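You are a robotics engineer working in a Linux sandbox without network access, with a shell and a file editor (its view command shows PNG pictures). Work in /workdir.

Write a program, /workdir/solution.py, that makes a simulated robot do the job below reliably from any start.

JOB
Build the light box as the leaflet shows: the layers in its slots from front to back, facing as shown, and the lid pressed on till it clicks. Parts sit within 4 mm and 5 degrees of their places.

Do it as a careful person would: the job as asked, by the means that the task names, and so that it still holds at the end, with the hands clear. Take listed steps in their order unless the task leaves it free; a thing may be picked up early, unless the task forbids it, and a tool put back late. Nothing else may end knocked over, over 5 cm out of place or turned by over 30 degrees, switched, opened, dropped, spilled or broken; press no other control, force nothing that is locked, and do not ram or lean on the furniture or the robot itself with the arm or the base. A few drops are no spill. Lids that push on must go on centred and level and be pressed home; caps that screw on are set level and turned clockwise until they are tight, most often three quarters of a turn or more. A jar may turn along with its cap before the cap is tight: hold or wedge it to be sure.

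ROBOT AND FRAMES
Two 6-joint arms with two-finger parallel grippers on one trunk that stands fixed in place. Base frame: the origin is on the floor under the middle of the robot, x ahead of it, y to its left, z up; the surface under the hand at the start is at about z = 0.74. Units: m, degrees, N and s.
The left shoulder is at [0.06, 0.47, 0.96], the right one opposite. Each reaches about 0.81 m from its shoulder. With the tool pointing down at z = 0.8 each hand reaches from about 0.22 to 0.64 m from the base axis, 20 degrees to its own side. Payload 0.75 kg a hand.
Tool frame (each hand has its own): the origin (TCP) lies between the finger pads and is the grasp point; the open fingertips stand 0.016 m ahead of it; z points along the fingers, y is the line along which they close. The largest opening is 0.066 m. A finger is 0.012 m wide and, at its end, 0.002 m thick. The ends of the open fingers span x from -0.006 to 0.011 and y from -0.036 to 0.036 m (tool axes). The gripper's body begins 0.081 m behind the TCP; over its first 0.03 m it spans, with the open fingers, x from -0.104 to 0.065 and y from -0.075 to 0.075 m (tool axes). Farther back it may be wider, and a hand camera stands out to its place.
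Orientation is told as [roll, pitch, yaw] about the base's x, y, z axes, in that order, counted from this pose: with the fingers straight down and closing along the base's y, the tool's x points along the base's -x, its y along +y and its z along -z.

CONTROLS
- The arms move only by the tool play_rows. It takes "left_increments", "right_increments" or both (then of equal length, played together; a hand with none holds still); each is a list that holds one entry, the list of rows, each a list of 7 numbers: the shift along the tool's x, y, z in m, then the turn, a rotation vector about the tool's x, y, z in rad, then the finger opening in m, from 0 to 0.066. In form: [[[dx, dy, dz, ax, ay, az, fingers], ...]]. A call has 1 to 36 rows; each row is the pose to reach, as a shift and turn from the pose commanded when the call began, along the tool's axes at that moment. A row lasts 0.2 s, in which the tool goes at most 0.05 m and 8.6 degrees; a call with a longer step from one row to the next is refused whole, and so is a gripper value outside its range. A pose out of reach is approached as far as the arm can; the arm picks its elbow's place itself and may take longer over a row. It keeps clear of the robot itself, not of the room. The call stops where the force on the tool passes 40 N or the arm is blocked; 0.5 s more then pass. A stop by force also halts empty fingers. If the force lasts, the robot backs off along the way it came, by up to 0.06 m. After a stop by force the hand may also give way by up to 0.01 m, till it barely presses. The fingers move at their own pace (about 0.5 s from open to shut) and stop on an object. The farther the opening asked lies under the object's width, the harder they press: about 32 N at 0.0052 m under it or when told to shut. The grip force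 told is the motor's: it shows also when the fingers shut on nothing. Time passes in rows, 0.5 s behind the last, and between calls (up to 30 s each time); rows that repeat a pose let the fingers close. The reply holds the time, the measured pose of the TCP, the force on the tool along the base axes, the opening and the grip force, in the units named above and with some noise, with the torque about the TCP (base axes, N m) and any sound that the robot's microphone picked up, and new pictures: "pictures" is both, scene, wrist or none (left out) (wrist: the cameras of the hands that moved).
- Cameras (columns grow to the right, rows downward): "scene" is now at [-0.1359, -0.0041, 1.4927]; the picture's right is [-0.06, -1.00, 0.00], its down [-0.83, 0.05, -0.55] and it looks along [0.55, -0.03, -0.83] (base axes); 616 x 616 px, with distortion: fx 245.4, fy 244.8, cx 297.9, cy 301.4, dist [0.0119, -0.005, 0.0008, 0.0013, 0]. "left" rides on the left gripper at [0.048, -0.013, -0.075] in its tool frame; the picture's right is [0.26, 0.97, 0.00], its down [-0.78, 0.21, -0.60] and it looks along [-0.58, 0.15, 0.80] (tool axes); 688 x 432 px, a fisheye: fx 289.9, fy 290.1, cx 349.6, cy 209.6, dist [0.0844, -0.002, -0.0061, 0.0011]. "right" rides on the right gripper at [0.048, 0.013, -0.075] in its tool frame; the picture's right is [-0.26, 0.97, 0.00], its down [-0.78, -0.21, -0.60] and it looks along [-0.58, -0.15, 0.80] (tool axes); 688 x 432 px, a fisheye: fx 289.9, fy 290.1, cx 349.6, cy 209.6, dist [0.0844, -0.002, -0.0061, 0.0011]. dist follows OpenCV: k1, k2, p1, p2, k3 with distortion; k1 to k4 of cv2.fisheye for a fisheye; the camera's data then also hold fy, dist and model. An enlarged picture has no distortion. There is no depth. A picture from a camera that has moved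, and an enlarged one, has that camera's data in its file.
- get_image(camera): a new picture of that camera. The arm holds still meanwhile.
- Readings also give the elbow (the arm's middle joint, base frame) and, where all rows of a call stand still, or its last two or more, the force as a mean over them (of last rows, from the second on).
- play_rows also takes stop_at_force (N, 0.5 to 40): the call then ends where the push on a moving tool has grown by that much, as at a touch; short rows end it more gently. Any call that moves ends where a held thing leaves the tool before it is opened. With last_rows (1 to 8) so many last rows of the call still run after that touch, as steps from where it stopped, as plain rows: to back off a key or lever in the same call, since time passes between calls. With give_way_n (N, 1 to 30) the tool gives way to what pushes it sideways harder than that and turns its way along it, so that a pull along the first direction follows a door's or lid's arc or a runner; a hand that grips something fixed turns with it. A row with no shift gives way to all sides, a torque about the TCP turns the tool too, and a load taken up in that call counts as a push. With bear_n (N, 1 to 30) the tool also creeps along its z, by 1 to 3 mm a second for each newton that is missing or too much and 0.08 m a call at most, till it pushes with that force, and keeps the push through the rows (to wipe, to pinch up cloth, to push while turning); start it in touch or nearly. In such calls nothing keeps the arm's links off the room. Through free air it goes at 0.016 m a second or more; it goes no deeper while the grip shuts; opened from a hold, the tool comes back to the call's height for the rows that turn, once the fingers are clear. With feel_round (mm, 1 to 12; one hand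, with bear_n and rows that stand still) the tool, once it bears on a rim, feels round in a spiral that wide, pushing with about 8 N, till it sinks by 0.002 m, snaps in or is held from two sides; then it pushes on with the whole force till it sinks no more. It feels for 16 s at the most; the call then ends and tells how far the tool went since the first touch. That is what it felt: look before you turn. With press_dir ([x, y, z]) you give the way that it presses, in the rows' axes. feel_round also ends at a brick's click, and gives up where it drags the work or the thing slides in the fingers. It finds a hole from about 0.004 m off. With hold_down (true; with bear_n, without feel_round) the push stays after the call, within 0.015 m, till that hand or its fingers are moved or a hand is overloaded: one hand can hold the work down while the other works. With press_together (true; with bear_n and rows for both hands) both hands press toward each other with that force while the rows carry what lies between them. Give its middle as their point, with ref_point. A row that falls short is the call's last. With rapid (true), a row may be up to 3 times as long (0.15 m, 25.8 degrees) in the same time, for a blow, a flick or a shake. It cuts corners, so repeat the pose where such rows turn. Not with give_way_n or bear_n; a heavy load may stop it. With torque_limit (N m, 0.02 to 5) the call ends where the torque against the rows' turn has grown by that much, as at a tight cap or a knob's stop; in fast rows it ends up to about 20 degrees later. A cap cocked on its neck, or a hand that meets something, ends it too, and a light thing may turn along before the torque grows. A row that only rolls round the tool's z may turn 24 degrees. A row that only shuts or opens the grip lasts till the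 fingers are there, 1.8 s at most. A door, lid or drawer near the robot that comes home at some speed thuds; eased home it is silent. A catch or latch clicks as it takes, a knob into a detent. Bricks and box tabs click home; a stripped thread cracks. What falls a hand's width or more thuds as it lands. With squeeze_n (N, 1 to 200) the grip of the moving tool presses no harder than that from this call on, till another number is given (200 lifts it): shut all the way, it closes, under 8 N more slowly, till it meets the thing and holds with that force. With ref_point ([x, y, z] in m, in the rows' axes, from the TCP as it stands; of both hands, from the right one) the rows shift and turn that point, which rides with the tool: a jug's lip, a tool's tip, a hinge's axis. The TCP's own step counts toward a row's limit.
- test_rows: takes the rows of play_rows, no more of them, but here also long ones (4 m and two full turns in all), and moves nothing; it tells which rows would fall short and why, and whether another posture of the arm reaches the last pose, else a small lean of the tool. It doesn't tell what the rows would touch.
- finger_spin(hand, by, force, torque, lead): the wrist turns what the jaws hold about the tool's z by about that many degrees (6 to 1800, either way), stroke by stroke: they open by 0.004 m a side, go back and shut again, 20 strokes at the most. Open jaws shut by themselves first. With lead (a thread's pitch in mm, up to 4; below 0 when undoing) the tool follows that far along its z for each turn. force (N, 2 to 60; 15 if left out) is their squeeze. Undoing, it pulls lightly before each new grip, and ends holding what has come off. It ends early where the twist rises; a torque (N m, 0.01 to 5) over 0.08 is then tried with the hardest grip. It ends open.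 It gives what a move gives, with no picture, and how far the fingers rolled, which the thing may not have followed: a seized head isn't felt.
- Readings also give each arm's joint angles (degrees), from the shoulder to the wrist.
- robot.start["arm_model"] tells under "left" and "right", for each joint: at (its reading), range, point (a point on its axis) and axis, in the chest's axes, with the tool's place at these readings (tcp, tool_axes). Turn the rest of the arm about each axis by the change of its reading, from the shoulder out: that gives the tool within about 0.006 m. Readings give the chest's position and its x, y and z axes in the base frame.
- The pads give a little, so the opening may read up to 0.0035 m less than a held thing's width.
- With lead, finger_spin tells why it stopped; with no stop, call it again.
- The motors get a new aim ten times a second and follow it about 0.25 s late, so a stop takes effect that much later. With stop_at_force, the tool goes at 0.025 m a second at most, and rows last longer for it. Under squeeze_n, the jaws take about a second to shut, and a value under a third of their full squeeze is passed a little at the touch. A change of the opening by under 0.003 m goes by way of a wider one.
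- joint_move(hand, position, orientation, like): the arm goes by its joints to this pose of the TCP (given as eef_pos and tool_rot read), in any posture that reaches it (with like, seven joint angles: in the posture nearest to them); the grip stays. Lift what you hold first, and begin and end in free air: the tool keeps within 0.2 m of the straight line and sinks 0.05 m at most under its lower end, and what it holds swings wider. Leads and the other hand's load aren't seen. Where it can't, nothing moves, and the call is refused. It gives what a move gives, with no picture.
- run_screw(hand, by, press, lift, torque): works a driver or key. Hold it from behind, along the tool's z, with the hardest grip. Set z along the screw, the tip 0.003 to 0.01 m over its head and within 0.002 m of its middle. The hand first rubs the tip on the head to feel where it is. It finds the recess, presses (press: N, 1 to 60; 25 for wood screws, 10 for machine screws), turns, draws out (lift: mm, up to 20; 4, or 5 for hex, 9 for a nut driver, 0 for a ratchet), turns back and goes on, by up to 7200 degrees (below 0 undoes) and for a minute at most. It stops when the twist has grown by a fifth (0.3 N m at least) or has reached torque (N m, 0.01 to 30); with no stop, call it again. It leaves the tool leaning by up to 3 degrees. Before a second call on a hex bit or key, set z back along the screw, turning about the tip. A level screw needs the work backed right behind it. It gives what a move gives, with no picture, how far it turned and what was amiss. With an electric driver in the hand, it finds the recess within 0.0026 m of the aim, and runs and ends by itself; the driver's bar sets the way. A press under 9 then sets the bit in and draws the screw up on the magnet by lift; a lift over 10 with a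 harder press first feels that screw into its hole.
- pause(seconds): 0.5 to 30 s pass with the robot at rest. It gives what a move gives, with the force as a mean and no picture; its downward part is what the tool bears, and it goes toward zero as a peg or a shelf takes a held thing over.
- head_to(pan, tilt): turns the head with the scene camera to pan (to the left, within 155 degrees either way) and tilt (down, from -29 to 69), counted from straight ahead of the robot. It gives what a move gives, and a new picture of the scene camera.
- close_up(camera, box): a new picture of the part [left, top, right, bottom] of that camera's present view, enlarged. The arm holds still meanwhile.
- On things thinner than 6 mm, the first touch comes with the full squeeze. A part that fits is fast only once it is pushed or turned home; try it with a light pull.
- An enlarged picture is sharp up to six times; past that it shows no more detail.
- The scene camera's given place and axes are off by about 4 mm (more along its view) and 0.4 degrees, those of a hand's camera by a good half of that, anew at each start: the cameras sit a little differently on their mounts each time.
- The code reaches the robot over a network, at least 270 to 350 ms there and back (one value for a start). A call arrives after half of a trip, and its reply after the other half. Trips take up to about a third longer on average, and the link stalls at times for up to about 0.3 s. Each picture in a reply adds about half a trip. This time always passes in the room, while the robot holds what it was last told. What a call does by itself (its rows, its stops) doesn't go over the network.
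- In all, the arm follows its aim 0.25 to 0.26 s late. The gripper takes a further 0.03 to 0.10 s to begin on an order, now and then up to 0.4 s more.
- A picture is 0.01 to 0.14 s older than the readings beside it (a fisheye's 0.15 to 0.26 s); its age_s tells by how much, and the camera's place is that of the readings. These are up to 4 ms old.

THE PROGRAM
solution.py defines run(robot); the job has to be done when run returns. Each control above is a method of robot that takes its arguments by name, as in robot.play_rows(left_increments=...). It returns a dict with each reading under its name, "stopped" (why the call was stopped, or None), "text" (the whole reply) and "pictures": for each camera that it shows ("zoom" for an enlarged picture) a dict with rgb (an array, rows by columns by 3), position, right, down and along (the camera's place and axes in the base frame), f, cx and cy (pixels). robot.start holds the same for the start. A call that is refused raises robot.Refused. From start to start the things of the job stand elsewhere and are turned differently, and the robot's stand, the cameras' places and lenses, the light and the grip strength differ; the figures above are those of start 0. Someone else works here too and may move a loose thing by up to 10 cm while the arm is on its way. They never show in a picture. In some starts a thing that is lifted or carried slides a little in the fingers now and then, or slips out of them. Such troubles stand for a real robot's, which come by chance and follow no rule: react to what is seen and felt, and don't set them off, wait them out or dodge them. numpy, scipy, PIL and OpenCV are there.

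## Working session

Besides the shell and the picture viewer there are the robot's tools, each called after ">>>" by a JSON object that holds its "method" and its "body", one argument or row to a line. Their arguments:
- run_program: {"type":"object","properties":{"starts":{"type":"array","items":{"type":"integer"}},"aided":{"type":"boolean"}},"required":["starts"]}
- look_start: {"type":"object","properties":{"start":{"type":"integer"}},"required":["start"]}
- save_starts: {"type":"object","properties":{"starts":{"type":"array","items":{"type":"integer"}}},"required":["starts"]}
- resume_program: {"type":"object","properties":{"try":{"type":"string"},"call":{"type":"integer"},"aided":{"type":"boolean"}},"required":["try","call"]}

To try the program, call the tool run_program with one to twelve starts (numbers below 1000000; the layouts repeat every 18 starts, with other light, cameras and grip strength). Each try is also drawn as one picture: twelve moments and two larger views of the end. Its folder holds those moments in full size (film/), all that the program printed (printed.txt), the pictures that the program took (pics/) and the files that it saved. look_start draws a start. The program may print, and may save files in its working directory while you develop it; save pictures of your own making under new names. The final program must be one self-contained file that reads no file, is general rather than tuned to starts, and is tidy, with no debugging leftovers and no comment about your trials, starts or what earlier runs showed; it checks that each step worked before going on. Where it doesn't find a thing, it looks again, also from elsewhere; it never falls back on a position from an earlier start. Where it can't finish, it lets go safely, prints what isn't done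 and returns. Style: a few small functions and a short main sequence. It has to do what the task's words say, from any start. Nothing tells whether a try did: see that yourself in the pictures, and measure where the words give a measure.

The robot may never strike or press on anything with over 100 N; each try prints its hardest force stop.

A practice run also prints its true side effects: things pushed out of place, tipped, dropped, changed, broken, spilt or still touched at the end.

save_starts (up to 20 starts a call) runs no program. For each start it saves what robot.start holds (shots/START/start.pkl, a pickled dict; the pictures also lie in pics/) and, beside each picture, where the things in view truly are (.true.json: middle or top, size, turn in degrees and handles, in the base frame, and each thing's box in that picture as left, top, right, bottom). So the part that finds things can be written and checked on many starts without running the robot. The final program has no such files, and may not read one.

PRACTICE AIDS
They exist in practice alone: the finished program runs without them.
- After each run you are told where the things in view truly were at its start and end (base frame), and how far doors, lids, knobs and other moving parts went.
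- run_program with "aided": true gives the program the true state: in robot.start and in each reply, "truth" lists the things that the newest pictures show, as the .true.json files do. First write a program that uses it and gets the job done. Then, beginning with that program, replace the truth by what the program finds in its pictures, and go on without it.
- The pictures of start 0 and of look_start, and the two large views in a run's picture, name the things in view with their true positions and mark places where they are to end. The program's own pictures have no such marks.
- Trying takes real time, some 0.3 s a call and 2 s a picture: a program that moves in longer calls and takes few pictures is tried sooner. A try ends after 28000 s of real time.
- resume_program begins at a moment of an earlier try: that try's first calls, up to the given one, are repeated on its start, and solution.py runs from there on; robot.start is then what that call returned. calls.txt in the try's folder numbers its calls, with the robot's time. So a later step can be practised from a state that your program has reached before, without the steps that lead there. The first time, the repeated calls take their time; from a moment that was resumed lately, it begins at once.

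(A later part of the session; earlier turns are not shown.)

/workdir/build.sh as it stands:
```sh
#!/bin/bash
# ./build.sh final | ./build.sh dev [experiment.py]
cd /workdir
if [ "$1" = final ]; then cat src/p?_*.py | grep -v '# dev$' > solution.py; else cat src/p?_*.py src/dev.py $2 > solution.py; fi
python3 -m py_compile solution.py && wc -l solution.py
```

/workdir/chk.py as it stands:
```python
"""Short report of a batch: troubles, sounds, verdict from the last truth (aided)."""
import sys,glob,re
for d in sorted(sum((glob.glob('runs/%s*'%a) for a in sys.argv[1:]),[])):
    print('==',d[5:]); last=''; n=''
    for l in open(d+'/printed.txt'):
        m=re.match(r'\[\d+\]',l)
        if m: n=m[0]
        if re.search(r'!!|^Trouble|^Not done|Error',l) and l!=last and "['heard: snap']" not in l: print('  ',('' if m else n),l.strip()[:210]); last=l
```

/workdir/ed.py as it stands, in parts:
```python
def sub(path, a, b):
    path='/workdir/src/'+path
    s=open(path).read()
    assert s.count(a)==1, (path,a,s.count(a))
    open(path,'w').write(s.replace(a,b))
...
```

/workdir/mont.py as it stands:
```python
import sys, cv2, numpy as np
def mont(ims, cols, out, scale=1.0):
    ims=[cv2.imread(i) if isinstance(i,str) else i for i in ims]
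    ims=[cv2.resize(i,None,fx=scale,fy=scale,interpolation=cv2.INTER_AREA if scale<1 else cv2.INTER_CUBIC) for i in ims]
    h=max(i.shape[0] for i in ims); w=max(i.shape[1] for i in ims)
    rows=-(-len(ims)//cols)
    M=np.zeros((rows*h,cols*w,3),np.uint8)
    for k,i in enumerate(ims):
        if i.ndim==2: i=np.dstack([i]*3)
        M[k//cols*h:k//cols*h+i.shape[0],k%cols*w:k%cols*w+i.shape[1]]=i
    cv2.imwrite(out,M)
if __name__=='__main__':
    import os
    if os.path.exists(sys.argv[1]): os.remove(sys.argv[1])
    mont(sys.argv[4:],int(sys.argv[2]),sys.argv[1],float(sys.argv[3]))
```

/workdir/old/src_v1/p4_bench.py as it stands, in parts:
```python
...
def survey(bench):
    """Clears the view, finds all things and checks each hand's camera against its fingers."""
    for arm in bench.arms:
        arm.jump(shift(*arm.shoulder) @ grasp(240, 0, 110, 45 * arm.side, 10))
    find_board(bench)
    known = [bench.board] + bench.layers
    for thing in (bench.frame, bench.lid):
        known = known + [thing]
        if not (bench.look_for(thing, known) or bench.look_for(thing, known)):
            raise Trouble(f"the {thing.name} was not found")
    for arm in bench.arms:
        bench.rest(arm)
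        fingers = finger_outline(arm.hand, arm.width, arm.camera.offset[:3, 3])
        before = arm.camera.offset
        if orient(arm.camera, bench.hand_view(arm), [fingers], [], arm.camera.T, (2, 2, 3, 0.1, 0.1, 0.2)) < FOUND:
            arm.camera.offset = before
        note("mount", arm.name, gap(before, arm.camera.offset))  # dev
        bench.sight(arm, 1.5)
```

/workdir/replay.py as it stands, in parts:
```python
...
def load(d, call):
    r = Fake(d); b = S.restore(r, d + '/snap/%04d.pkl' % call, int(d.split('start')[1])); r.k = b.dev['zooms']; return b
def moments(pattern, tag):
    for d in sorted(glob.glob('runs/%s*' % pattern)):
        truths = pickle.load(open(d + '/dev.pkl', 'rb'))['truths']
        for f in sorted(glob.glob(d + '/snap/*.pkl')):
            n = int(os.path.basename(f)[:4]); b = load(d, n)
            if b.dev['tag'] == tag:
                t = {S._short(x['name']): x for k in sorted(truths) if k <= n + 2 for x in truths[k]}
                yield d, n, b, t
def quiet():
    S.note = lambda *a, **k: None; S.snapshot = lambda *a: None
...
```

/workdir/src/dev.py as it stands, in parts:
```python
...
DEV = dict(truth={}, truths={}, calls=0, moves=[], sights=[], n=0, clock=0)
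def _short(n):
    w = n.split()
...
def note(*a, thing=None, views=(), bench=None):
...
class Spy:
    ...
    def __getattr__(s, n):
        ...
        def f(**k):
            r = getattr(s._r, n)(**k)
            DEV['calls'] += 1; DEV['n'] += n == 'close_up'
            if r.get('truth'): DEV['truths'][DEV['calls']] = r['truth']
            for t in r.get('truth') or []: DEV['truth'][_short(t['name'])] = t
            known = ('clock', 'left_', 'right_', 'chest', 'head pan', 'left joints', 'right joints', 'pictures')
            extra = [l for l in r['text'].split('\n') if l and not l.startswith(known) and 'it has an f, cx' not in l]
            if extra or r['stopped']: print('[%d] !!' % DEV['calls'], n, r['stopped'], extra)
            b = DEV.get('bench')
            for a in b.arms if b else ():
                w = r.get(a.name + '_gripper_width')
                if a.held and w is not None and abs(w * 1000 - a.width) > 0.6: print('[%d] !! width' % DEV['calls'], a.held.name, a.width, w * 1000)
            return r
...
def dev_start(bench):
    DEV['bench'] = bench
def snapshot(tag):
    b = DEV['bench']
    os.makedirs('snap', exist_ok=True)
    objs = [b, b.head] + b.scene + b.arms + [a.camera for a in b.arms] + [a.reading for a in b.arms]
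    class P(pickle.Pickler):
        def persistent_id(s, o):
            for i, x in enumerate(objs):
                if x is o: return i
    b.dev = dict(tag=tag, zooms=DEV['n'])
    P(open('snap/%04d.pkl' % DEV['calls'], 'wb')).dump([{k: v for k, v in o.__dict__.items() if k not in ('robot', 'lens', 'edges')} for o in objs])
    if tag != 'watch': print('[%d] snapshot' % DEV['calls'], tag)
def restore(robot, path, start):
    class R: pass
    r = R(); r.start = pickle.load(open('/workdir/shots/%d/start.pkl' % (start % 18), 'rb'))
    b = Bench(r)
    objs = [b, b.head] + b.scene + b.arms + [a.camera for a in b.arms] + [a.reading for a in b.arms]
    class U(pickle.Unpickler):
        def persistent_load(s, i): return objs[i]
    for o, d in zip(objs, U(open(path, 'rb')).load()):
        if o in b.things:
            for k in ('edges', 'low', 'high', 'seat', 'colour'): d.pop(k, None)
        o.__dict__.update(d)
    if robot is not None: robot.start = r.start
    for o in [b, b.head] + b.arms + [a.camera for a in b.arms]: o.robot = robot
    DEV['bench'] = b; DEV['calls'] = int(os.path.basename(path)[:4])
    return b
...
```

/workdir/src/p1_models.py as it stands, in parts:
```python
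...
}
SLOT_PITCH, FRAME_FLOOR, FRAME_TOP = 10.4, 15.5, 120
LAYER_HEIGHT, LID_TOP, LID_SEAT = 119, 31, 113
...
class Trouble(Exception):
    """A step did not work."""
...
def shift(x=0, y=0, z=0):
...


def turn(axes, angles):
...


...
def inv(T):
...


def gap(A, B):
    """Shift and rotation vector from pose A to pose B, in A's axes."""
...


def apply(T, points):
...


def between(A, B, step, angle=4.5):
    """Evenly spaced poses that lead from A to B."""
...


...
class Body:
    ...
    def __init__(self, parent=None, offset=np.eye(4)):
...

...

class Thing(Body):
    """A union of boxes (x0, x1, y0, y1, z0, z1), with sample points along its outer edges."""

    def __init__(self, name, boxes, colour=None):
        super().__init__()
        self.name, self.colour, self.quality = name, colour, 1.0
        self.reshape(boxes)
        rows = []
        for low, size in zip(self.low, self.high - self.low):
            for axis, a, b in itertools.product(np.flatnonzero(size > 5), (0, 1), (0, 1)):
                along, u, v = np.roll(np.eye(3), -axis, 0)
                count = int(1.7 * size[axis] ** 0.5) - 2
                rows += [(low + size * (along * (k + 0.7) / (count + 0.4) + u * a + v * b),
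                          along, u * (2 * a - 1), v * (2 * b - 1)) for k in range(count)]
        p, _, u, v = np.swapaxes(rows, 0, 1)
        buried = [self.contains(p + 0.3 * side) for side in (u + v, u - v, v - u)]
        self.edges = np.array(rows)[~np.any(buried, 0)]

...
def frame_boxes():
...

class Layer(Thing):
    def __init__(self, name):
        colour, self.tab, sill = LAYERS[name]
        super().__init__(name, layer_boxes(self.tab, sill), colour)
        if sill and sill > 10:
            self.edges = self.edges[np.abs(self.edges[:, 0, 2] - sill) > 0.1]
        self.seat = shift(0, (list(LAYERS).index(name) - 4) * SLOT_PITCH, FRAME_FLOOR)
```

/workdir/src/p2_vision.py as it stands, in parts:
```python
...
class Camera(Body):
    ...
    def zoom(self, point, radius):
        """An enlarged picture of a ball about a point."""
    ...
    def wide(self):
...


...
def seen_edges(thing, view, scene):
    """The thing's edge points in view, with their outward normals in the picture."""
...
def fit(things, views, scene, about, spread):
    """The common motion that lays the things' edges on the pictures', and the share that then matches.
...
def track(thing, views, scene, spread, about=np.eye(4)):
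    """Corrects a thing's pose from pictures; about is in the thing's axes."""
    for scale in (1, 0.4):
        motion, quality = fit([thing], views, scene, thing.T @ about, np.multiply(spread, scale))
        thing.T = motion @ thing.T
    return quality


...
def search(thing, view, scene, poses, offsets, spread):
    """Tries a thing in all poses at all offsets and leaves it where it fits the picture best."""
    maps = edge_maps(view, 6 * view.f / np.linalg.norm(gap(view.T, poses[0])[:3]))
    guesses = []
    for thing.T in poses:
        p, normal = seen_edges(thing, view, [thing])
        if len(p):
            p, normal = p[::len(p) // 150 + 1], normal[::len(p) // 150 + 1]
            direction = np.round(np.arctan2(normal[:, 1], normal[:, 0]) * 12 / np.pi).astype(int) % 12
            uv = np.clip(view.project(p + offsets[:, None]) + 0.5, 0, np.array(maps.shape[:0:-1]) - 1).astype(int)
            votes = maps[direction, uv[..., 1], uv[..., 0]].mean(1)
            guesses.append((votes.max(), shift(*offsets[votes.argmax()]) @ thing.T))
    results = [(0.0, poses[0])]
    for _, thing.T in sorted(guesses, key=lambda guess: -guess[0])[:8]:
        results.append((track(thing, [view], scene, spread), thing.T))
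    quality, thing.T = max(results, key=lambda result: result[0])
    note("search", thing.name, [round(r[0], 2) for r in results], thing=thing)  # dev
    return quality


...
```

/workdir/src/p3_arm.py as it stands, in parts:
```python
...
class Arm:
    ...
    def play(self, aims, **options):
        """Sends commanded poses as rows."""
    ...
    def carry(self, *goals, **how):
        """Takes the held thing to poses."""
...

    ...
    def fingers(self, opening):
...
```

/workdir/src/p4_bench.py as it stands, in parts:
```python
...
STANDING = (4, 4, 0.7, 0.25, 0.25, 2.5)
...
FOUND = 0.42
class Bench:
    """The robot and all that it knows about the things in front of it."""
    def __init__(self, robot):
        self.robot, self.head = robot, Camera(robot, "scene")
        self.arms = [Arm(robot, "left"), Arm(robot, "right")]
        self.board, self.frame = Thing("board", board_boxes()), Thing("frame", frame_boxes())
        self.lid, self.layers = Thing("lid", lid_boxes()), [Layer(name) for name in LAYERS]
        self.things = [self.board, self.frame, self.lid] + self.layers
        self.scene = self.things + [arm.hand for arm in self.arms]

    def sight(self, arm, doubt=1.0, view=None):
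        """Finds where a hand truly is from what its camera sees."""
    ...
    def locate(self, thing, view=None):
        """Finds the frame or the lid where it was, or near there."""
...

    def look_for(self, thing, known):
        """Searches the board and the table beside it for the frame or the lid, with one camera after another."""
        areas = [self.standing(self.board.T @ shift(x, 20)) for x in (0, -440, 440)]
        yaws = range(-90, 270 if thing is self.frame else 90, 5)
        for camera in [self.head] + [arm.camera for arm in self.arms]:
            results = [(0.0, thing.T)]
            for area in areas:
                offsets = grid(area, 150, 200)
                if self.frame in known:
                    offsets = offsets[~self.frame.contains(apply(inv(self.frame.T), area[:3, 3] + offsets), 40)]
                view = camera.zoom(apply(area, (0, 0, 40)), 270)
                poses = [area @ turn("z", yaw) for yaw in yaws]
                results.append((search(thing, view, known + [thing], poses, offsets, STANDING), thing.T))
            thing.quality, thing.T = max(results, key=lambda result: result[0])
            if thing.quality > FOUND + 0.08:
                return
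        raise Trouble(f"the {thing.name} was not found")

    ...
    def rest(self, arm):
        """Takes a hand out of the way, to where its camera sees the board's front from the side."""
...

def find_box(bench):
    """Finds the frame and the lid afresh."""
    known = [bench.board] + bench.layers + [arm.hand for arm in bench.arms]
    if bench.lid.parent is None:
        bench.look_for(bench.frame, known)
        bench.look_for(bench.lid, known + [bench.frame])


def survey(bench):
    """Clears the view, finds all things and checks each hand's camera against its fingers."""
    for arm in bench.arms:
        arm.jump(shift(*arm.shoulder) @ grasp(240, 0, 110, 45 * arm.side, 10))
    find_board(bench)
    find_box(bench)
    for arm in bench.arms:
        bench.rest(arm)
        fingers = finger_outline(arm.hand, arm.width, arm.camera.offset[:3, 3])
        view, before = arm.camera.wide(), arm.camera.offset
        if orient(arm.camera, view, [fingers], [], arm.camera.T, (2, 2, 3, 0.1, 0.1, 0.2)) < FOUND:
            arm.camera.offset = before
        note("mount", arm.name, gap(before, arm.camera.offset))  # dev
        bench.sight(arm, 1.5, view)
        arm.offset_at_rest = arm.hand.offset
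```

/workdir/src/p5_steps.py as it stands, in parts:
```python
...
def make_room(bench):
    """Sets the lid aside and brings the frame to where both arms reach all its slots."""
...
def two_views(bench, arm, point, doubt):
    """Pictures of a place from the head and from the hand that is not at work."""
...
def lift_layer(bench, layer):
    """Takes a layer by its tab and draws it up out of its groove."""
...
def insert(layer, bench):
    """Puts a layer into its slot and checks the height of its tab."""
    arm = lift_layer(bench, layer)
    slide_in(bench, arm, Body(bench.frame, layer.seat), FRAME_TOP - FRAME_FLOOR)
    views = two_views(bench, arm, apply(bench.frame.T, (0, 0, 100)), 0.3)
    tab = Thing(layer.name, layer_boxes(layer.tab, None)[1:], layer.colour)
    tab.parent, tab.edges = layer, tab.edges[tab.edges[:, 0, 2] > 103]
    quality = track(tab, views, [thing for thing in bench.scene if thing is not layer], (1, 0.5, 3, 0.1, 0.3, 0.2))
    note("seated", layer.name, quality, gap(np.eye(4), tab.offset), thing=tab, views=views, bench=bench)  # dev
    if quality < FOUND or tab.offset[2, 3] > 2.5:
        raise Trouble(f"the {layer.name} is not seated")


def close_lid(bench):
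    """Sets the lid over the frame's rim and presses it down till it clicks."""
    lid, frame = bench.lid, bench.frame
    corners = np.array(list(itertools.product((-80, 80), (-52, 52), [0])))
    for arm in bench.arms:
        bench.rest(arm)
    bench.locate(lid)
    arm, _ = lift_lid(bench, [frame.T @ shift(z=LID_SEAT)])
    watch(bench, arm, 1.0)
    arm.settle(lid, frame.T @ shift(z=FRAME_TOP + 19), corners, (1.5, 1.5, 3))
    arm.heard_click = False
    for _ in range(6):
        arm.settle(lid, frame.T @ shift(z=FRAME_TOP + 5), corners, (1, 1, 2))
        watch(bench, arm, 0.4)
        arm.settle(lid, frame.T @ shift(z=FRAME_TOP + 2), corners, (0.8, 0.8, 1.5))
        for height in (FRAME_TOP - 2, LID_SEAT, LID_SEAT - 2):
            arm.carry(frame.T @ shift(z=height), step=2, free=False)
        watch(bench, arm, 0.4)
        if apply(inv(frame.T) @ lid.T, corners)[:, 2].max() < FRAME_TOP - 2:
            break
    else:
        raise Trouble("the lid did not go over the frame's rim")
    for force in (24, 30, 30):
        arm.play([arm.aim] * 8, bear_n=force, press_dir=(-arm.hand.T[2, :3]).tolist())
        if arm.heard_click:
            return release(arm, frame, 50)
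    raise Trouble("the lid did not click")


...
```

```bash
cd /workdir; python3 chk.py 012
```

```text
== 012_start54
   [18] Trouble: the lid is out of reach
   [41] Not done: bring the frame into reach, insert the clear pane, insert the black layer, insert the blue layer, insert the purple layer, insert the pink layer, insert the orange layer, insert the yellow layer, inse
== 012_start55
    [54] !! width frame 15.7 16.5
== 012_start56
    [30] !! width lid 24.9 24.2
   [162] Trouble: the blue layer is not in the fingers as it was
   [165] Trouble: holding
   [171] Not done: insert the blue layer, insert the purple layer, insert the pink layer, insert the orange layer, insert the yellow layer, insert the white diffuser, insert the green lamp panel, press the lid on
== 012_start57
   [386] Trouble: the lid has been moved
== 012_start58
    [439] !! play_rows stopped in row 1 (right hand): the force on the tool passed its limit at 40 N (the readings are from after the stop); the commanded pose is now the measured one ['stops so far: 1, the hardest
   [439] Trouble: the right arm was stopped: stopped in row 1 (right hand): the force on the tool passed its limit at 40 N (the readings are from after the stop); the commanded pose is now the measured one
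    [440] !! play_rows None ['stops so far: 1, the hardest at 40 N']
    [441] !! joint_move None ['stops so far: 1, the hardest at 40 N']
    [442] !! play_rows None ['stops so far: 1, the hardest at 40 N']
    [446] !! play_rows None ['stops so far: 1, the hardest at 40 N']
   [448] Trouble: the right hand's camera does not show what was expected
    [449] !! play_rows None ['stops so far: 1, the hardest at 40 N']
    [450] !! play_rows None ['stops so far: 1, the hardest at 40 N']
    [452] !! play_rows None ['stops so far: 1, the hardest at 40 N']
   [454] Trouble: the right hand's camera does not show what was expected
    [455] !! play_rows None ['stops so far: 1, the hardest at 40 N']
    [456] !! play_rows None ['stops so far: 1, the hardest at 40 N']
    [458] !! play_rows None ['stops so far: 1, the hardest at 40 N']
   [460] Trouble: the right hand's camera does not show what was expected
    [461] !! play_rows None ['stops so far: 1, the hardest at 40 N']
    [462] !! play_rows None ['stops so far: 1, the hardest at 40 N']
   [462] Not done: press the lid on
== 012_start61
== 012_start63
== 012_start65
== 012_start66
== 012_start69
== 012_start70
    [368] !! play_rows stopped in row 3 (left hand): the force on the tool passed its limit at 40 N (the readings are from after the stop); the commanded pose is now the measured one ['stops so far: 1, the hardest 
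   [368] Trouble: the left arm was stopped: stopped in row 3 (left hand): the force on the tool passed its limit at 40 N (the readings are from after the stop); the commanded pose is now the measured one
    [369] !! play_rows None ['stops so far: 1, the hardest at 40 N']
    [370] !! joint_move None ['stops so far: 1, the hardest at 40 N']
    [371] !! play_rows None ['stops so far: 1, the hardest at 40 N']
    [379] !! play_rows None ['stops so far: 1, the hardest at 40 N']
    [382] !! play_rows None ['stops so far: 1, the hardest at 40 N']
    [385] !! play_rows None ['stops so far: 1, the hardest at 40 N']
    [386] !! play_rows None ['stops so far: 1, the hardest at 40 N']
    [387] !! play_rows None ['stops so far: 1, the hardest at 40 N']
    [388] !! play_rows None ['stops so far: 1, the hardest at 40 N']
    [389] !! play_rows None ['stops so far: 1, the hardest at 40 N']
    [390] !! play_rows None ['stops so far: 1, the hardest at 40 N']
   [393] Trouble: the frame is not where it was
   [397] Trouble: holding
   [400] Not done: press the lid on
== 012_start71
    [396] !! play_rows stopped in row 1 (left hand): the force on the tool passed its limit at 40 N (the readings are from after the stop); the commanded pose is now the measured one ['stops so far: 1, the hardest 
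   [396] Trouble: the left arm was stopped: stopped in row 1 (left hand): the force on the tool passed its limit at 40 N (the readings are from after the stop); the commanded pose is now the measured one
    [397] !! play_rows None ['stops so far: 1, the hardest at 40 N']
    [398] !! joint_move None ['stops so far: 1, the hardest at 40 N']
    [399] !! play_rows None ['stops so far: 1, the hardest at 40 N']
    [403] !! play_rows None ['stops so far: 1, the hardest at 40 N']
   [405] Trouble: the lid has been moved
    [407] !! play_rows None ['stops so far: 1, the hardest at 40 N']
    [408] !! play_rows None ['stops so far: 1, the hardest at 40 N']
    [410] !! play_rows None ['stops so far: 1, the hardest at 40 N']
   [412] Trouble: the left hand's camera does not show what was expected
    [413] !! play_rows None ['stops so far: 1, the hardest at 40 N']
    [414] !! play_rows None ['stops so far: 1, the hardest at 40 N']
    [416] !! play_rows None ['stops so far: 1, the hardest at 40 N']
   [418] Trouble: the left hand's camera does not show what was expected
    [419] !! play_rows None ['stops so far: 1, the hardest at 40 N']
    [420] !! play_rows None ['stops so far: 1, the hardest at 40 N']
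   [420] Not done: press the lid on
```

```bash
cd /workdir && sed -i "s/'right joints', 'pictures')/'right joints', 'pictures', 'stops so far')/" src/dev.py; cat > seg.sh <<'E'
#!/bin/bash
# seg.sh run from to
awk -v a=$2 -v b=$3 '/^\[[0-9]+\]/{n=substr($1,2)+0} n>=a&&n<=b&&NF' runs/$1/printed.txt | grep -v "None \['stops so far" | sed -E 's/ +/ /g' | cut -c1-${4:-170}
E
chmod +x seg.sh; ./seg.sh 012_start56 146 162; echo; ./seg.sh 012_start58 432 439; echo; ./seg.sh 012_start70 365 393; echo; ./seg.sh 012_start57 380 387; python3 mont.py /tmp/m.jpg 2 0.75 runs/012_start56/ov/0162_held?.jpg
```

```text
[148] look blue layer 0.93 | est-true [-0.3 -4.4 8.4] yaw -89.9 -90.0 tilt 2
[149] sight left [0.68] [-8.6 -2.2 -7.5 -3.7 0.3 -2.3] change [-6.6 6.1 -6.7 -1. 0.5 0.5]
[151] look blue layer 0.94 | est-true [-0.5 -4.6 8.4] yaw -89.8 -90.0 tilt 2
[152] sight left [0.7] [-7.3 -3.4 -5.3 -3.6 0.5 -2.4] change [ 1.4 -1.2 2.1 0.1 0.2 -0. ]
[154] settle 1 [0.3 0.4 0.4]
[155] took blue layer 0.5 [ 0.5 0.1 0.6 -0.1 -0. 0.1] | est-true [-1.5 -4.6 8.4] yaw -89.8 -90.0 tilt 3
[160] locate frame 0.48 [-0.1 -0.4 -0.1 -0. -0. 0. ] | est-true [-2.6 -5.7 7.7] yaw -90.0 -90.0 tilt 0
[161] search frame [0.0, 0.52, 0.52, 0.51, 0.52, 0.31, 0.3, 0.52, 0.26] | est-true [-2.5 -5.6 7.9] yaw -90.1 -90.0 tilt 0
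[162] sight right [0.57] [ 6.1 5.3 -10.4 -0.7 -1.1 -1.8] change [ 3.3 0.1 -0.5 -0.1 0.2 0.1]
[162] held blue layer 0.08 [ 2.6 -3.6 5.7 -1.2 -1.5 -3.3] in frame [ -2.3 -19.5 155.9 0.3 1.4 -3.8] | est-true [-4.4 1.3 79.1] yaw -93.8 -93.0 tilt 33
Trouble: the blue layer is not in the fingers as it was
[162] snapshot stuck

[432] settle 2 [0. 0.5 0.8]
[437] locate frame 0.53 [ 0.8 2.5 0.5 0. 0.4 -0.6] | est-true [-2.7 1.7 1.3] yaw -78.0 -78.0 tilt 0
[437] sight left [0.66] [ 3.6 -6.5 0.5 -0.8 -0.4 -2.1] change [-1.3 3.6 -0.5 -0.1 0.3 0.4]
[437] held lid 0.69 [-0.8 -2.2 -1.2 0.1 1.1 -0.5] in frame [ -1.3 -0.4 110.9 0.8 -1.5 0.3] | est-true [-3.8 2. -1.8] yaw -77.7 103.0 tilt 0
[438] !! play_rows None ['heard: snap']
[439] !! play_rows stopped in row 1 (right hand): the force on the tool passed its limit at 40 N (the readings are from after the stop); the commanded pose is now the mea
Trouble: the right arm was stopped: stopped in row 1 (right hand): the force on the tool passed its limit at 40 N (the readings are from after the stop); the commanded po

[365] sight left [0.43, 0.52] [ 4.4 -7.4 -17.8 -4.6 1.7 3. ] change [10.2 2.5 -2.1 -1.9 -1.2 0.2]
[368] !! play_rows stopped in row 3 (left hand): the force on the tool passed its limit at 40 N (the readings are from after the stop); the commanded pose is now the meas
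Trouble: the left arm was stopped: stopped in row 3 (left hand): the force on the tool passed its limit at 40 N (the readings are from after the stop); the commanded pose
[372] search frame [0.0, 0.62, 0.61, 0.62, 0.62, 0.62, 0.61, 0.61, 0.62] | est-true [-10.9 -6.4 11.1] yaw 91.0 -89.0 tilt 0
[373] search frame [0.0, 0.07, 0.07, 0.08, 0.09, 0.1, 0.1, 0.07, 0.13] | est-true [104.4 552.4 2.5] yaw 1.6 -89.0 tilt 0
[374] search frame [0.0, 0.05, 0.03, 0.13, 0.03, 0.04, 0.04, 0.04, 0.03] | est-true [ 152.2 -537.3 2.6] yaw -124.8 -89.0 tilt 0
[375] search lid [0.0, 0.51, 0.11, 0.36, 0.36, 0.22, 0.39, 0.51, 0.14] | est-true [ 109.7 -422.8 18.6] yaw -90.3 0.0 tilt 0
[376] search lid [0.0, 0.77, 0.77, 0.78, 0.04, 0.38, 0.37, 0.38, 0.74] | est-true [-8.9 -6.8 10.8] yaw 0.1 0.0 tilt 0
[377] search lid [0.0, 0.39, 0.39, 0.32, 0.59, 0.55, 0.38, 0.02, 0.35] | est-true [ 149.4 -1001.5 10.6] yaw -119.7 0.0 tilt 0
[377] snapshot close_lid
[378] locate lid 0.78 [ 0.1 -0. 0.1 0. -0.3 -0. ] | est-true [-8.8 -6.8 10.6] yaw 0.1 0.0 tilt 0
[378] lid grasp left 0.03 [ -0.6 -1.1 50.4 150.1 86.6 -15.8]
[380] locate lid 0.77 [-0. -0. 0.1 0. -0.3 -0. ] | est-true [-8.8 -6.8 10.6] yaw 0.1 0.0 tilt 0
[381] sight left [0.5] [-10. -6.6 -7.8 -1. 1. 1.9] change [-3.1 8.4 -0.2 0.9 1.1 -0.4]
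[383] locate lid 0.77 [-0.1 -0. 0. 0. -0.3 0. ] | est-true [-8.8 -6.9 10.6] yaw 0.1 0.0 tilt 0
[384] sight left [0.55] [-11.1 -7.3 -6.6 -1. 1. 1.8] change [-1.1 -0.7 1.2 -0. 0.1 -0.1]
[386] settle 1 [0.6 0.7 0.5]
[387] took lid 24.6 [ 0.6 -0.8 -0. -0.3 0.2 -0.1] | est-true [-8.8 -6.9 10.6] yaw 0.1 0.0 tilt 0
[392] locate frame 0.39 [ 0.1 -2.4 0.3 0.2 -0.2 0.3] | est-true [-8.2 -6.5 10.9] yaw 91.3 -89.0 tilt 0
[393] search frame [0.0, 0.2, 0.24, 0.25, 0.24, 0.18, 0.24, 0.2, 0.2] | est-true [-79.4 -21.2 10.8] yaw 90.0 -89.0 tilt 0
Trouble: the frame is not where it was

[380] locate lid 0.68 [ 0.1 -0.1 -0. 0.2 -0.3 0. ] | est-true [3.5 1.2 4.1] yaw -0.3 0.0 tilt 0
[380] lid grasp right 0.22 [ -0.6 1.1 50.4 -150.1 86.6 15.8]
[382] locate lid 0.7 [ 0. 0.1 -0.1 0.3 -0.3 -0. ] | est-true [3.5 1.2 4.1] yaw -0.3 0.0 tilt 0
[383] sight right [0.6] [ 0.3 0.4 -3.5 -1.4 1.4 -0.2] change [-4.9 -1.2 -7.9 -1.9 -0.7 -0.2]
[385] locate lid 0.17 [ 3.8 -0.5 0.1 -0. -0. 0.3] | est-true [-33.6 44.8 4.3] yaw 0.0 0.0 tilt 0
[386] search lid [0.0, 0.75, 0.75, 0.75, 0.73, 0.74, 0.28, 0.09, 0.09] | est-true [3.6 1.2 4.2] yaw -0.1 0.0 tilt 0
Trouble: the lid has been moved
```

View /tmp/m.jpg

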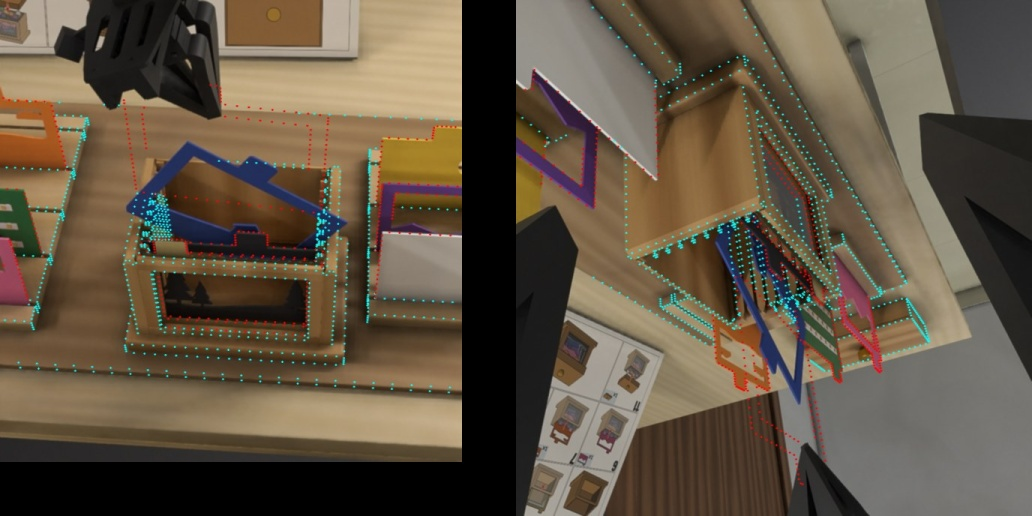

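```bash
cd /workdir && ./seg.sh 012_start54 4 18 150; ./seg.sh 012_start70 359 365; grep -c 'search frame' runs/012*/printed.txt | tr '\n' ' ' | sed 's/runs.012_start//g; s/.printed.txt//g'; python3 stats.py 012 | grep -v '^  ' | cut -c10-230; python3 mont.py /tmp/m.jpg 3 0.55 runs/012_start70/ov/036[25]_sight0.jpg runs/012_start70/ov/0384_sight0.jpg
```

```text
[4] search board [0.0, 0.61, 0.38, 0.6, 0.45, 0.38, 0.44, 0.37, 0.44] | est-true [ 0.5 2.6 -8.9] yaw -88.2 -88.0 tilt 0
[7] layers [0.7 1. 0.9 0.9 0.9 0.9 0.9 0.8 0.9]
[8] search frame [0.0, 0.66, 0.66, 0.66, 0.67, 0.66, 0.66, 0.67, 0.66] | est-true [ 0.1 2.9 -8.7] yaw 80.0 -100.0 tilt 0
[9] search frame [0.0, 0.15, 0.15, 0.12, 0.14, 0.11, 0.12, 0.14, 0.11] | est-true [-78.5 577.2 -16.9] yaw -135.9 -100.0 tilt 0
[10] search frame [0.0, 0.24, 0.09, 0.09, 0.07, 0.09, 0.11, 0.11, 0.09] | est-true [-287.6 -582. -17.3] yaw -89.4 -100.0 tilt 0
[11] search lid [0.0, 0.79, 0.86, 0.79, 0.86, 0.71, 0.86, 0.81, 0.8] | est-true [311.2 4.6 -9.1] yaw -101.7 -79.0 tilt 0
[12] search lid [0.0, 0.43, 0.4, 0.42, 0.4, 0.35, 0.34, 0.18, 0.16] | est-true [-55.2 485.2 -17.1] yaw -89.8 -79.0 tilt 0
[13] search lid [0.0, 0.42, 0.38, 0.04, 0.43, 0.1, 0.03, 0.05, 0.4] | est-true [ -52.2 -490. -17.1] yaw -90.0 -79.0 tilt 0
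[15] mount left [ 0. -1.1 2. 0. 0. -0. ]
[15] sight left [0.63] [ 0.9 -4.3 8.2 -2.9 -0.7 2.4] change [ 0.9 -4.3 8.2 -2.9 -0.7 2.4]
[17] mount right [-1.7 0.1 1.8 0. 0. -0.1]
[17] sight right [0.66] [-0.7 4.3 6.6 -0.4 -2.9 -0.3] change [-0.7 4.3 6.6 -0.4 -2.9 -0.3]
[17] spot [-32. -78. 0. 0. 0. 0.]
[17] snapshot set_lid_aside
[18] locate lid 0.82 [-0. -0.5 -0. -0. -0. 0.2] | est-true [310.7 4.7 -9. ] yaw -101.5 -79.0 tilt 0
[18] lid grasp right 1.39 [ 2. -1.1 50.2 -157.4 42.2 51.2]
Trouble: the lid is out of reach
[359] locate lid 0.76 [-0.1 -0.1 0. 0. -0.3 0. ] | est-true [-8.9 -6.8 10.6] yaw 0.1 0.0 tilt 0
[359] lid grasp left 0.03 [ 0.6 1.1 50.4 -84.7 146.7 8.9]
[361] locate lid 0.76 [-0. 0. 0. 0. -0.4 -0. ] | est-true [-8.9 -6.8 10.6] yaw 0.1 0.0 tilt 0
[362] sight left [0.54] [ -5.6 -10.2 -15. -2.8 2.9 2.7] change [ 1.2 5. -7.5 -0.9 3. 0.5]
[364] locate lid 0.76 [-0.1 0. -0. 0. -0.3 0. ] | est-true [-8.9 -6.8 10.6] yaw 0.1 0.0 tilt 0
[365] sight left [0.43, 0.52] [ 4.4 -7.4 -17.8 -4.6 1.7 3. ] change [10.2 2.5 -2.1 -1.9 -1.2 0.2]
54:12 55:5 56:7 57:7 58:6 61:6 63:5 65:4 66:4 69:4 70:8 71:7 54 sight 0.63/0.65 loc lid 0.78/0.82 ent 0
55 sight 0.50/0.59 loc lid 0.75/0.78 loc frame 0.55/0.59 hel clear 0.52/0.55 sea clear 0.67/0.67 hel card 0.69/0.88 sea card 0.76/0.84 hel lid 0.55/0.60 ent 3.3
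56 sight 0.50/0.61 loc lid 0.73/0.85 loc frame 0.48/0.60 hel clear 0.53/0.54 sea clear 0.67/0.67 hel card 0.08/0.82 sea card 0.77/0.77 ent 2.0
57 sight 0.48/0.59 loc lid 0.17/0.71 loc frame 0.53/0.60 hel clear 0.54/0.55 sea clear 0.76/0.76 hel card 0.72/0.89 sea card 0.71/0.87 hel lid 0.54/0.62 ent 1.5
58 sight 0.09/0.58 loc lid 0.58/0.64 loc frame 0.37/0.54 hel clear 0.58/0.60 sea clear 0.60/0.60 hel card 0.67/0.83 sea card 0.69/0.83 hel lid 0.52/0.61 ent 1.6
61 sight 0.52/0.56 loc lid 0.82/0.84 loc frame 0.56/0.61 hel clear 0.52/0.52 sea clear 0.74/0.74 hel card 0.76/0.88 sea card 0.69/0.82 hel lid 0.49/0.53 ent 2.0
63 sight 0.49/0.60 loc lid 0.76/0.78 loc frame 0.51/0.62 hel clear 0.55/0.57 sea clear 0.74/0.74 hel card 0.63/0.86 sea card 0.77/0.85 hel lid 0.60/0.64 ent 1.6
65 sight 0.49/0.61 loc lid 0.76/0.78 loc frame 0.52/0.56 hel clear 0.49/0.53 sea clear 0.60/0.60 hel card 0.52/0.87 sea card 0.67/0.81 hel lid 0.57/0.57 ent 2.0
66 sight 0.47/0.61 loc lid 0.76/0.79 loc frame 0.53/0.60 hel clear 0.52/0.55 sea clear 0.72/0.72 hel card 0.65/0.86 sea card 0.71/0.84 hel lid 0.62/0.63 ent 3.3
69 sight 0.51/0.59 loc lid 0.74/0.77 loc frame 0.53/0.58 hel clear 0.50/0.52 sea clear 0.70/0.70 hel card 0.62/0.85 sea card 0.74/0.83 hel lid 0.54/0.63 ent 1.9
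70 sight 0.49/0.54 loc lid 0.38/0.77 loc frame 0.39/0.59 hel clear 0.44/0.47 sea clear 0.64/0.64 hel card 0.66/0.84 sea card 0.64/0.83 ent 1.4
71 sight 0.18/0.59 loc lid 0.60/0.77 loc frame 0.49/0.57 hel clear 0.51/0.53 sea clear 0.69/0.69 hel card 0.68/0.85 sea card 0.79/0.85 hel lid 0.57/0.61 ent 2.6
```

View /tmp/m.jpg

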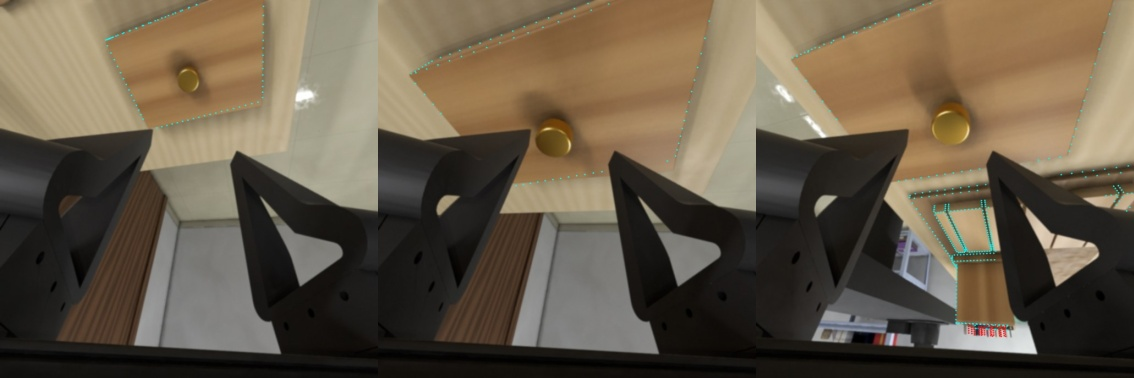

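```bash
cd /workdir && cat > /tmp/b5.py <<'E'
import sys; sys.path.insert(0,'/workdir')
from replay import *
import itertools
quiet()
np.set_printoptions(precision=2)
def knob(r,z0,z1):
    k=S.Thing('knob',[(-8,8,-8,8,31,49)],(115,88,25)); rows=[]
    for a,(z,up) in itertools.product(np.radians(np.arange(0,360,8)),((z0,-1),(z1,1))):
        c,s=np.cos(a),np.sin(a); rows.append(((r*c,r*s,z),(-s,c,0),(c,s,0),(0,0,up)))
    k.edges=np.array(rows,float); return k
data=[]
for d,n,b,t in moments('012_start[56][5-9]','watch'):
    arm=[a for a in b.arms if a.held][0]
    if arm.held is not b.lid: continue
    spare=[a for a in b.arms if a is not arm][0]
    vs=[b.head.wide(),spare.camera.wide()]; b.sight(spare,1,vs[1]); S.track(b.lid,vs,b.scene,(5,5,5,2,2,2),S.inv(b.lid.offset))
    data.append((b,vs))
for d,n,b,t in moments('012_start6','set_lid_aside'):
    v=b.head.wide(); S.track(b.lid,[v],b.scene,S.STANDING); data.append((b,[v]))
for r,z0,z1 in itertools.product((12,12.5,13),(36,37.5,39),(49.3,)):
    o=[]
    for b,vs in data:
        k=knob(r,z0,z1); k.parent=b.lid; q=S.track(k,vs,b.scene,(1,1,1,.01,.01,.01)); o.append(np.r_[q,k.offset[:3,3]])
    print(r,z0,z1,np.mean(o[:-6],0),np.mean(o[-5:],0))
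E
cat > /tmp/b6.py <<'E'
import sys; sys.path.insert(0,'/workdir')
from replay import *
quiet()
np.set_printoptions(precision=2)
for d in sorted(glob.glob('runs/01[12]*')):
    n=int(sorted(os.listdir(d+'/snap'))[0][:4]); b=load(d,n); k=b.robot.k
    ks=(4,k-2,k-1) if '012' in d else (4,k-3,k-1)
    vs=[]
    for kk,c in zip(ks,[b.head]+[a.camera for a in b.arms]): b.robot.k=kk; vs.append(c.wide())
    F=b.frame.T; o=[]; sc=[t for t in b.scene if t is not b.lid]
    for T in (F,F@S.turn('z',180)):
        b.frame.T=T; q1=S.track(b.frame,vs[:1],sc,S.STANDING); q=S.track(b.frame,vs,sc,S.STANDING)
        w=S.Thing('w',S.frame_boxes()); p=w.edges[:,0]; w.edges=w.edges[(abs(p[:,0])<61)&(p[:,1]<-46)&(p[:,2]>20)&(p[:,2]<110)]; w.parent=b.frame
        o.append([q1,q]+[S.fit([w],x,sc,w.T,(.5,.5,.5,.1,.1,.1))[1] for x in (vs[:1],vs)])
    print(d[-2:],round(S.gap(b.board.T,F)[5]),*np.array(o).T)
E
export OMP_NUM_THREADS=1; ./build.sh dev; (python3 /tmp/b5.py > /tmp/o1 & python3 /tmp/b6.py; wait; cat /tmp/o1)
```

```text
1062 solution.py
40 -174 [0.69 0.53] [0.6  0.46] [0.89 0.05] [0.81 0.16]
41 -2 [0.67 0.64] [0.61 0.57] [0.67 0.25] [0.68 0.32]
44 0 [0.7  0.66] [0.63 0.6 ] [0.75 0.42] [0.66 0.35]
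46 80 [0.74 0.71] [0.65 0.58] [0.77 0.57] [0.78 0.31]
49 -139 [0.74 0.58] [0.66 0.51] [0.87 0.15] [0.87 0.15]
50 -88 [0.71 0.67] [0.65 0.59] [0.77 0.47] [0.75 0.35]
54 168 [0.67 0.66] [0.59 0.61] [0.42 0.61] [0.39 0.61]
55 0 [0.72 0.64] [0.64 0.59] [0.77 0.27] [0.68 0.32]
56 23 [0.67 0.64] [0.63 0.6 ] [0.7  0.41] [0.6  0.39]
57 -41 [0.71 0.65] [0.63 0.61] [0.75 0.31] [0.72 0.29]
58 -174 [0.69 0.51] [0.61 0.46] [0.89 0.04] [0.82 0.15]
61 -173 [0.67 0.52] [0.6  0.46] [0.94 0.04] [0.8  0.17]
63 0 [0.71 0.63] [0.65 0.59] [0.81 0.27] [0.7 0.3]
65 0 [0.72 0.69] [0.63 0.61] [0.78 0.47] [0.68 0.44]
66 91 [0.73 0.71] [0.69 0.66] [0.69 0.53] [0.71 0.4 ]
69 0 [0.69 0.61] [0.63 0.57] [0.79 0.21] [0.69 0.26]
70 0 [0.68 0.67] [0.58 0.54] [0.76 0.38] [0.66 0.37]
71 20 [0.68 0.66] [0.64 0.61] [0.7  0.49] [0.65 0.43]
12 36 49.3 [ 0.44  0.04 -0.02  0.46] [ 0.74 -0.18  0.29  0.14]
12 37.5 49.3 [ 0.55 -0.1  -0.21  0.16] [ 0.77 -0.17 -0.11  0.05]
12 39 49.3 [ 0.56 -0.1   0.   -0.52] [ 0.58 -0.24 -0.49 -0.08]
12.5 36 49.3 [ 0.43  0.29 -0.04  0.44] [ 0.6  -0.27 -0.07 -0.19]
12.5 37.5 49.3 [ 0.48  0.02 -0.21  0.41] [ 0.74 -0.17 -0.01 -0.15]
12.5 39 49.3 [ 0.57  0.07 -0.04 -0.32] [ 0.82 -0.16 -0.42 -0.25]
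13 36 49.3 [0.4  0.23 0.15 0.46] [ 0.47 -0.24 -0.73 -0.55]
13 37.5 49.3 [ 0.46  0.11 -0.18  0.69] [ 0.5  -0.15 -0.26 -0.36]
13 39 49.3 [ 0.54  0.2  -0.28 -0.15] [ 0.64 -0.05 -0.26 -0.41]
```

```bash
cd /workdir && python3 - <<'E'
from ed import *
sub('p1_models.py','''class Layer(Thing):''','''def knob_outline(lid):
    knob, rows = Thing("knob", [(-8, 8, -8, 8, LID_TOP, 49)], BRASS), []
    for angle, (z, up) in itertools.product(np.radians(range(0, 360, 6)), ((38.3, -1), (49.2, 1))):
        x, y = np.cos(angle), np.sin(angle)
        rows.append(((12.3 * x, 12.3 * y, z), (-y, x, 0), (x, y, 0), (0, 0, up)))
    knob.parent, knob.edges = lid, np.array(rows)
    return knob


def window_outline(frame):
    window = Thing("window", frame_boxes())
    x, y, z = window.edges[:, 0].T
    window.parent, window.edges = frame, window.edges[(abs(x) < 61) & (y < -46) & (z > 20) & (z < 110)]
    return window


class Layer(Thing):''')
sub('p1_models.py','''SLOT_PITCH, FRAME_FLOOR,''','''BRASS = (115, 88, 25)
SLOT_PITCH, FRAME_FLOOR,''')
sub('p1_models.py','''        self.seat = shift(''','''        self.outline, self.tab_outline = self.edges, self.edges[self.edges[:, 0, 2] > 103]
        self.seat = shift(''')
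sub('p2_vision.py','''    """Corrects a thing's pose from pictures; about is in the thing's axes."""
    for scale in (1, 0.4):
        motion, quality = fit([thing], views,''','''    """Corrects the pose of a thing, with what rides on it, from pictures; about is in the thing's axes."""
    group = [thing] + [other for other in scene if other.parent is thing]
    for scale in (1, 0.4):
        motion, quality = fit(group, views,''')
sub('p2_vision.py','''        results.append((track(thing, [view], scene, spread), thing.T))
''','''        quality = track(thing, [view], scene, spread)
        in_sight, in_all = (len(seen_edges(thing, view, others)[0]) for others in (scene, [thing]))
        results.append((quality * min(1, 2 * in_sight / (in_all + 1)), thing.T))
''')
sub('p4_bench.py','''        self.things = [self.board, self.frame, self.lid] + self.layers''','''        self.knob = knob_outline(self.lid)
        self.things = [self.board, self.frame, self.lid, self.knob] + self.layers''')
sub('p4_bench.py','def look_for(self, thing, known):','def look_for(self, thing):')
sub('p4_bench.py','if self.frame in known:','if thing is self.lid:')
sub('p4_bench.py','known + [thing], poses','self.scene, poses')
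between('p4_bench.py','def find_box(','def survey(','''def find_window(bench):
    """Tells the frame's front from its back by the edges of its window."""
    frame, results = bench.frame, []
    views = [camera.zoom(apply(frame.T, (0, 0, 60)), 170) for camera in bench.cameras]
    for frame.T in (frame.T, frame.T @ turn("z", 180)):
        track(frame, views, bench.scene, STANDING)
        quality = fit([window_outline(frame)], views, bench.scene, frame.T, np.multiply(STANDING, 0.1))[1]
        results.append((quality, frame.T))
    frame.T = max(results, key=lambda result: result[0])[1]
    note("window", [round(r[0], 2) for r in results], thing=frame)  # dev


''')
sub('p4_bench.py','for camera in [self.head] + [arm.camera for arm in self.arms]:','for camera in self.cameras:')
sub('p4_bench.py','''        self.board, self.frame = Thing''','''        self.cameras = [self.head] + [arm.camera for arm in self.arms]
        self.board, self.frame = Thing''')
sub('p4_bench.py','''    find_box(bench)
''','''    bench.look_for(bench.frame)
    bench.look_for(bench.lid)
''')
sub('p4_bench.py','''        arm.offset_at_rest = arm.hand.offset
''','''        arm.offset_at_rest = arm.hand.offset
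    find_window(bench)
''')
sub('p1_models.py','''        super().__init__()
        self.name, self.colour, self.quality''','''        super().__init__(offset=NOWHERE)
        self.name, self.colour, self.quality''')
sub('p1_models.py','''class Thing(Body):''','''NOWHERE = shift(z=-1000)


class Thing(Body):''')
between('p5_steps.py','    tab = Thing(','        raise Trouble(f"the {layer.name} is not seated")','''    layer.edges = layer.tab_outline
    quality = track(layer, views, bench.scene, (1, 0.5, 3, 0.1, 0.3, 0.2))
    note("seated", layer.name, quality, gap(layer.seat, layer.offset), thing=layer, views=views, bench=bench)  # dev
    height, layer.offset = gap(layer.seat, layer.offset)[2], layer.seat
    if quality < FOUND or height > 2.5:
''')
sub('p5_steps.py','''    views = two_views(bench, arm, apply(bench.frame.T, (0, 0, 100)), 0.3)
    layer.edges = layer.tab_outline
''','''    layer.edges = layer.tab_outline
    views = two_views(bench, arm, apply(bench.frame.T, (0, 0, 100)), 0.3)
''')
sub('p5_steps.py','''    for force in (24, 30, 30):
        arm.play([arm.aim] * 8, bear_n=force, press_dir=(-arm.hand.T[2, :3]).tolist())
        if arm.heard_click:
''','''    for force in (16, 22, 30):
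        arm.play([arm.aim] * 8, bear_n=force, press_dir=(-arm.hand.T[2, :3]).tolist())
        note("press", force, gap(frame.T, lid.T), arm.reply[arm.name + "_contact_force"], bench.robot.pause(seconds=1)[arm.name + "_contact_force"])  # dev
        if arm.heard_click:
            arm.play([arm.aim] * 8, bear_n=1, press_dir=(-arm.hand.T[2, :3]).tolist())
            note("press", 1, gap(frame.T, lid.T), arm.reply[arm.name + "_contact_force"], bench.robot.pause(seconds=1)[arm.name + "_contact_force"])  # dev
''')
sub('p5_steps.py','''    find_box(bench)
''','''    for thing in (bench.frame, bench.lid):
        bench.locate(thing)
''')
sub('dev.py','''    objs = [b, b.head] + b.scene + b.arms + [a.camera for a in b.arms] + [a.reading for a in b.arms]
    class P''','''    objs = [b, b.head] + [t for t in b.scene if t is not b.knob] + b.arms + [a.camera for a in b.arms] + [a.reading for a in b.arms] + [b.knob]
    class P''')
sub('dev.py','''    objs = [b, b.head] + b.scene + b.arms + [a.camera for a in b.arms] + [a.reading for a in b.arms]
    class U''','''    objs = [b, b.head] + [t for t in b.scene if t is not b.knob] + b.arms + [a.camera for a in b.arms] + [a.reading for a in b.arms] + [b.knob]
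    class U''')
sub('dev.py','''        o.__dict__.update(d)
''','''        if o is b: d.pop('scene'); d.pop('things')
        o.__dict__.update(d)
    for l in b.layers:
        if l.parent is b.frame: l.edges = l.tab_outline; l.offset = l.seat
''')
sub('dev.py',"('robot', 'lens', 'edges')","('robot', 'lens', 'edges', 'outline', 'tab_outline')")
sub('dev.py','''            r = getattr(s._r, n)(**k)
''','''            for a in DEV['bench'].arms if n == 'play_rows' and DEV.get('drop') is not None else ():
                rows = k.get(a.name + '_increments', [[]])[0]
                if a.held and rows:
                    i = min(int(DEV['drop'] / 0.2), len(rows)); DEV['drop'] -= 0.2 * len(rows) + 0.8
                    if DEV['drop'] < 0:
                        while len(rows) < min(i + 4, 36): rows.append(list(rows[-1]))
                        for row in rows[i:i + 3]: row[6] = (a.width + 6) / 1000
                        DEV['drop'] = None; print('[%d] !! DROP' % DEV['calls'], a.held.name, i, len(rows), gap(DEV['bench'].board.T, a.held.T)[:3])
            r = getattr(s._r, n)(**k)
''')
E
./build.sh dev; python3 /tmp/b1.py 0
cat > exp/drop1.py <<'E'
def experiment(robot):
    bench = Bench(robot); dev_start(bench)
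    rng = np.random.default_rng(int(abs(robot.start['left_eef_pos'][0] * 1e4 + robot.start['right_eef_pos'][1] * 1e7 + robot.start['pictures']['scene']['f'] * 100)))
    survey(bench); make_room(bench)
    k = rng.integers(0, 6)
    for layer in bench.layers[:k]: insert(layer, bench)
    for layer, t in zip(bench.layers[k:k + 4], rng.permutation([2.5, 4.3, 5.5, 6.8])):
        DEV['drop'] = t + rng.uniform(-0.7, 0.7)
        try:
            arm = lift_layer(bench, layer)
            arm.carry(bench.frame.T @ layer.seat @ shift(z=132))
        except Trouble as e: print('Trouble', e)
        DEV['drop'] = None
        for arm in bench.arms:
            if arm.held:
                print('width', arm.width); arm.fingers(8)
                arm.held = None; layer.parent = None; layer.T = NOWHERE
            bench.rest(arm)
        snapshot('lost ' + layer.name)
        views = [c.zoom(apply(bench.board.T, (0, -30, 50)), 380) for c in bench.cameras]
        for arm, v in zip(bench.arms, views[1:]): bench.sight(arm, 1, v)
        note('lost', layer.name, DEV['truth'][_short(layer.name)], views=views, bench=bench)
E
./build.sh dev exp/drop1.py
```

```text
1109 solution.py
1131 solution.py
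Traceback (most recent call last):
  File "/tmp/b1.py", line 17, in <module>
    S.watch(b,arm,0.8)
    ~~~~~~~^^^^^^^^^^^
  File "/workdir/solution.py", line 1099, in g
    snapshot(name); return f(*a, **k)
                           ~^^^^^^^^^
  File "/workdir/solution.py", line 875, in watch
    views = two_views(bench, arm, apply(bench.standing(held.T), (0, 0, 120)), doubt)
  File "/workdir/solution.py", line 867, in two_views
    bench.locate(bench.frame, views[0])
    ~~~~~~~~~~~~^^^^^^^^^^^^^^^^^^^^^^^
  File "/workdir/solution.py", line 583, in locate
    search(thing, self.head.zoom(middle, 250), self.scene,
                  ~~~~~~~~~~~~~~^^^^^^^^^^^^^
  File "/workdir/solution.py", line 248, in zoom
    return View(self.robot.close_up(camera=self.name, box=box)["pictures"]["zoom"], self)
                ~~~~~~~~~~~~~~~~~~~^^^^^^^^^^^^^^^^^^^^^^^^^^^
  File "/workdir/replay.py", line 10, in close_up
    f = s.files[s.k]; s.k += 1
        ~~~~~~~^^^^^
IndexError: list index out of range
```

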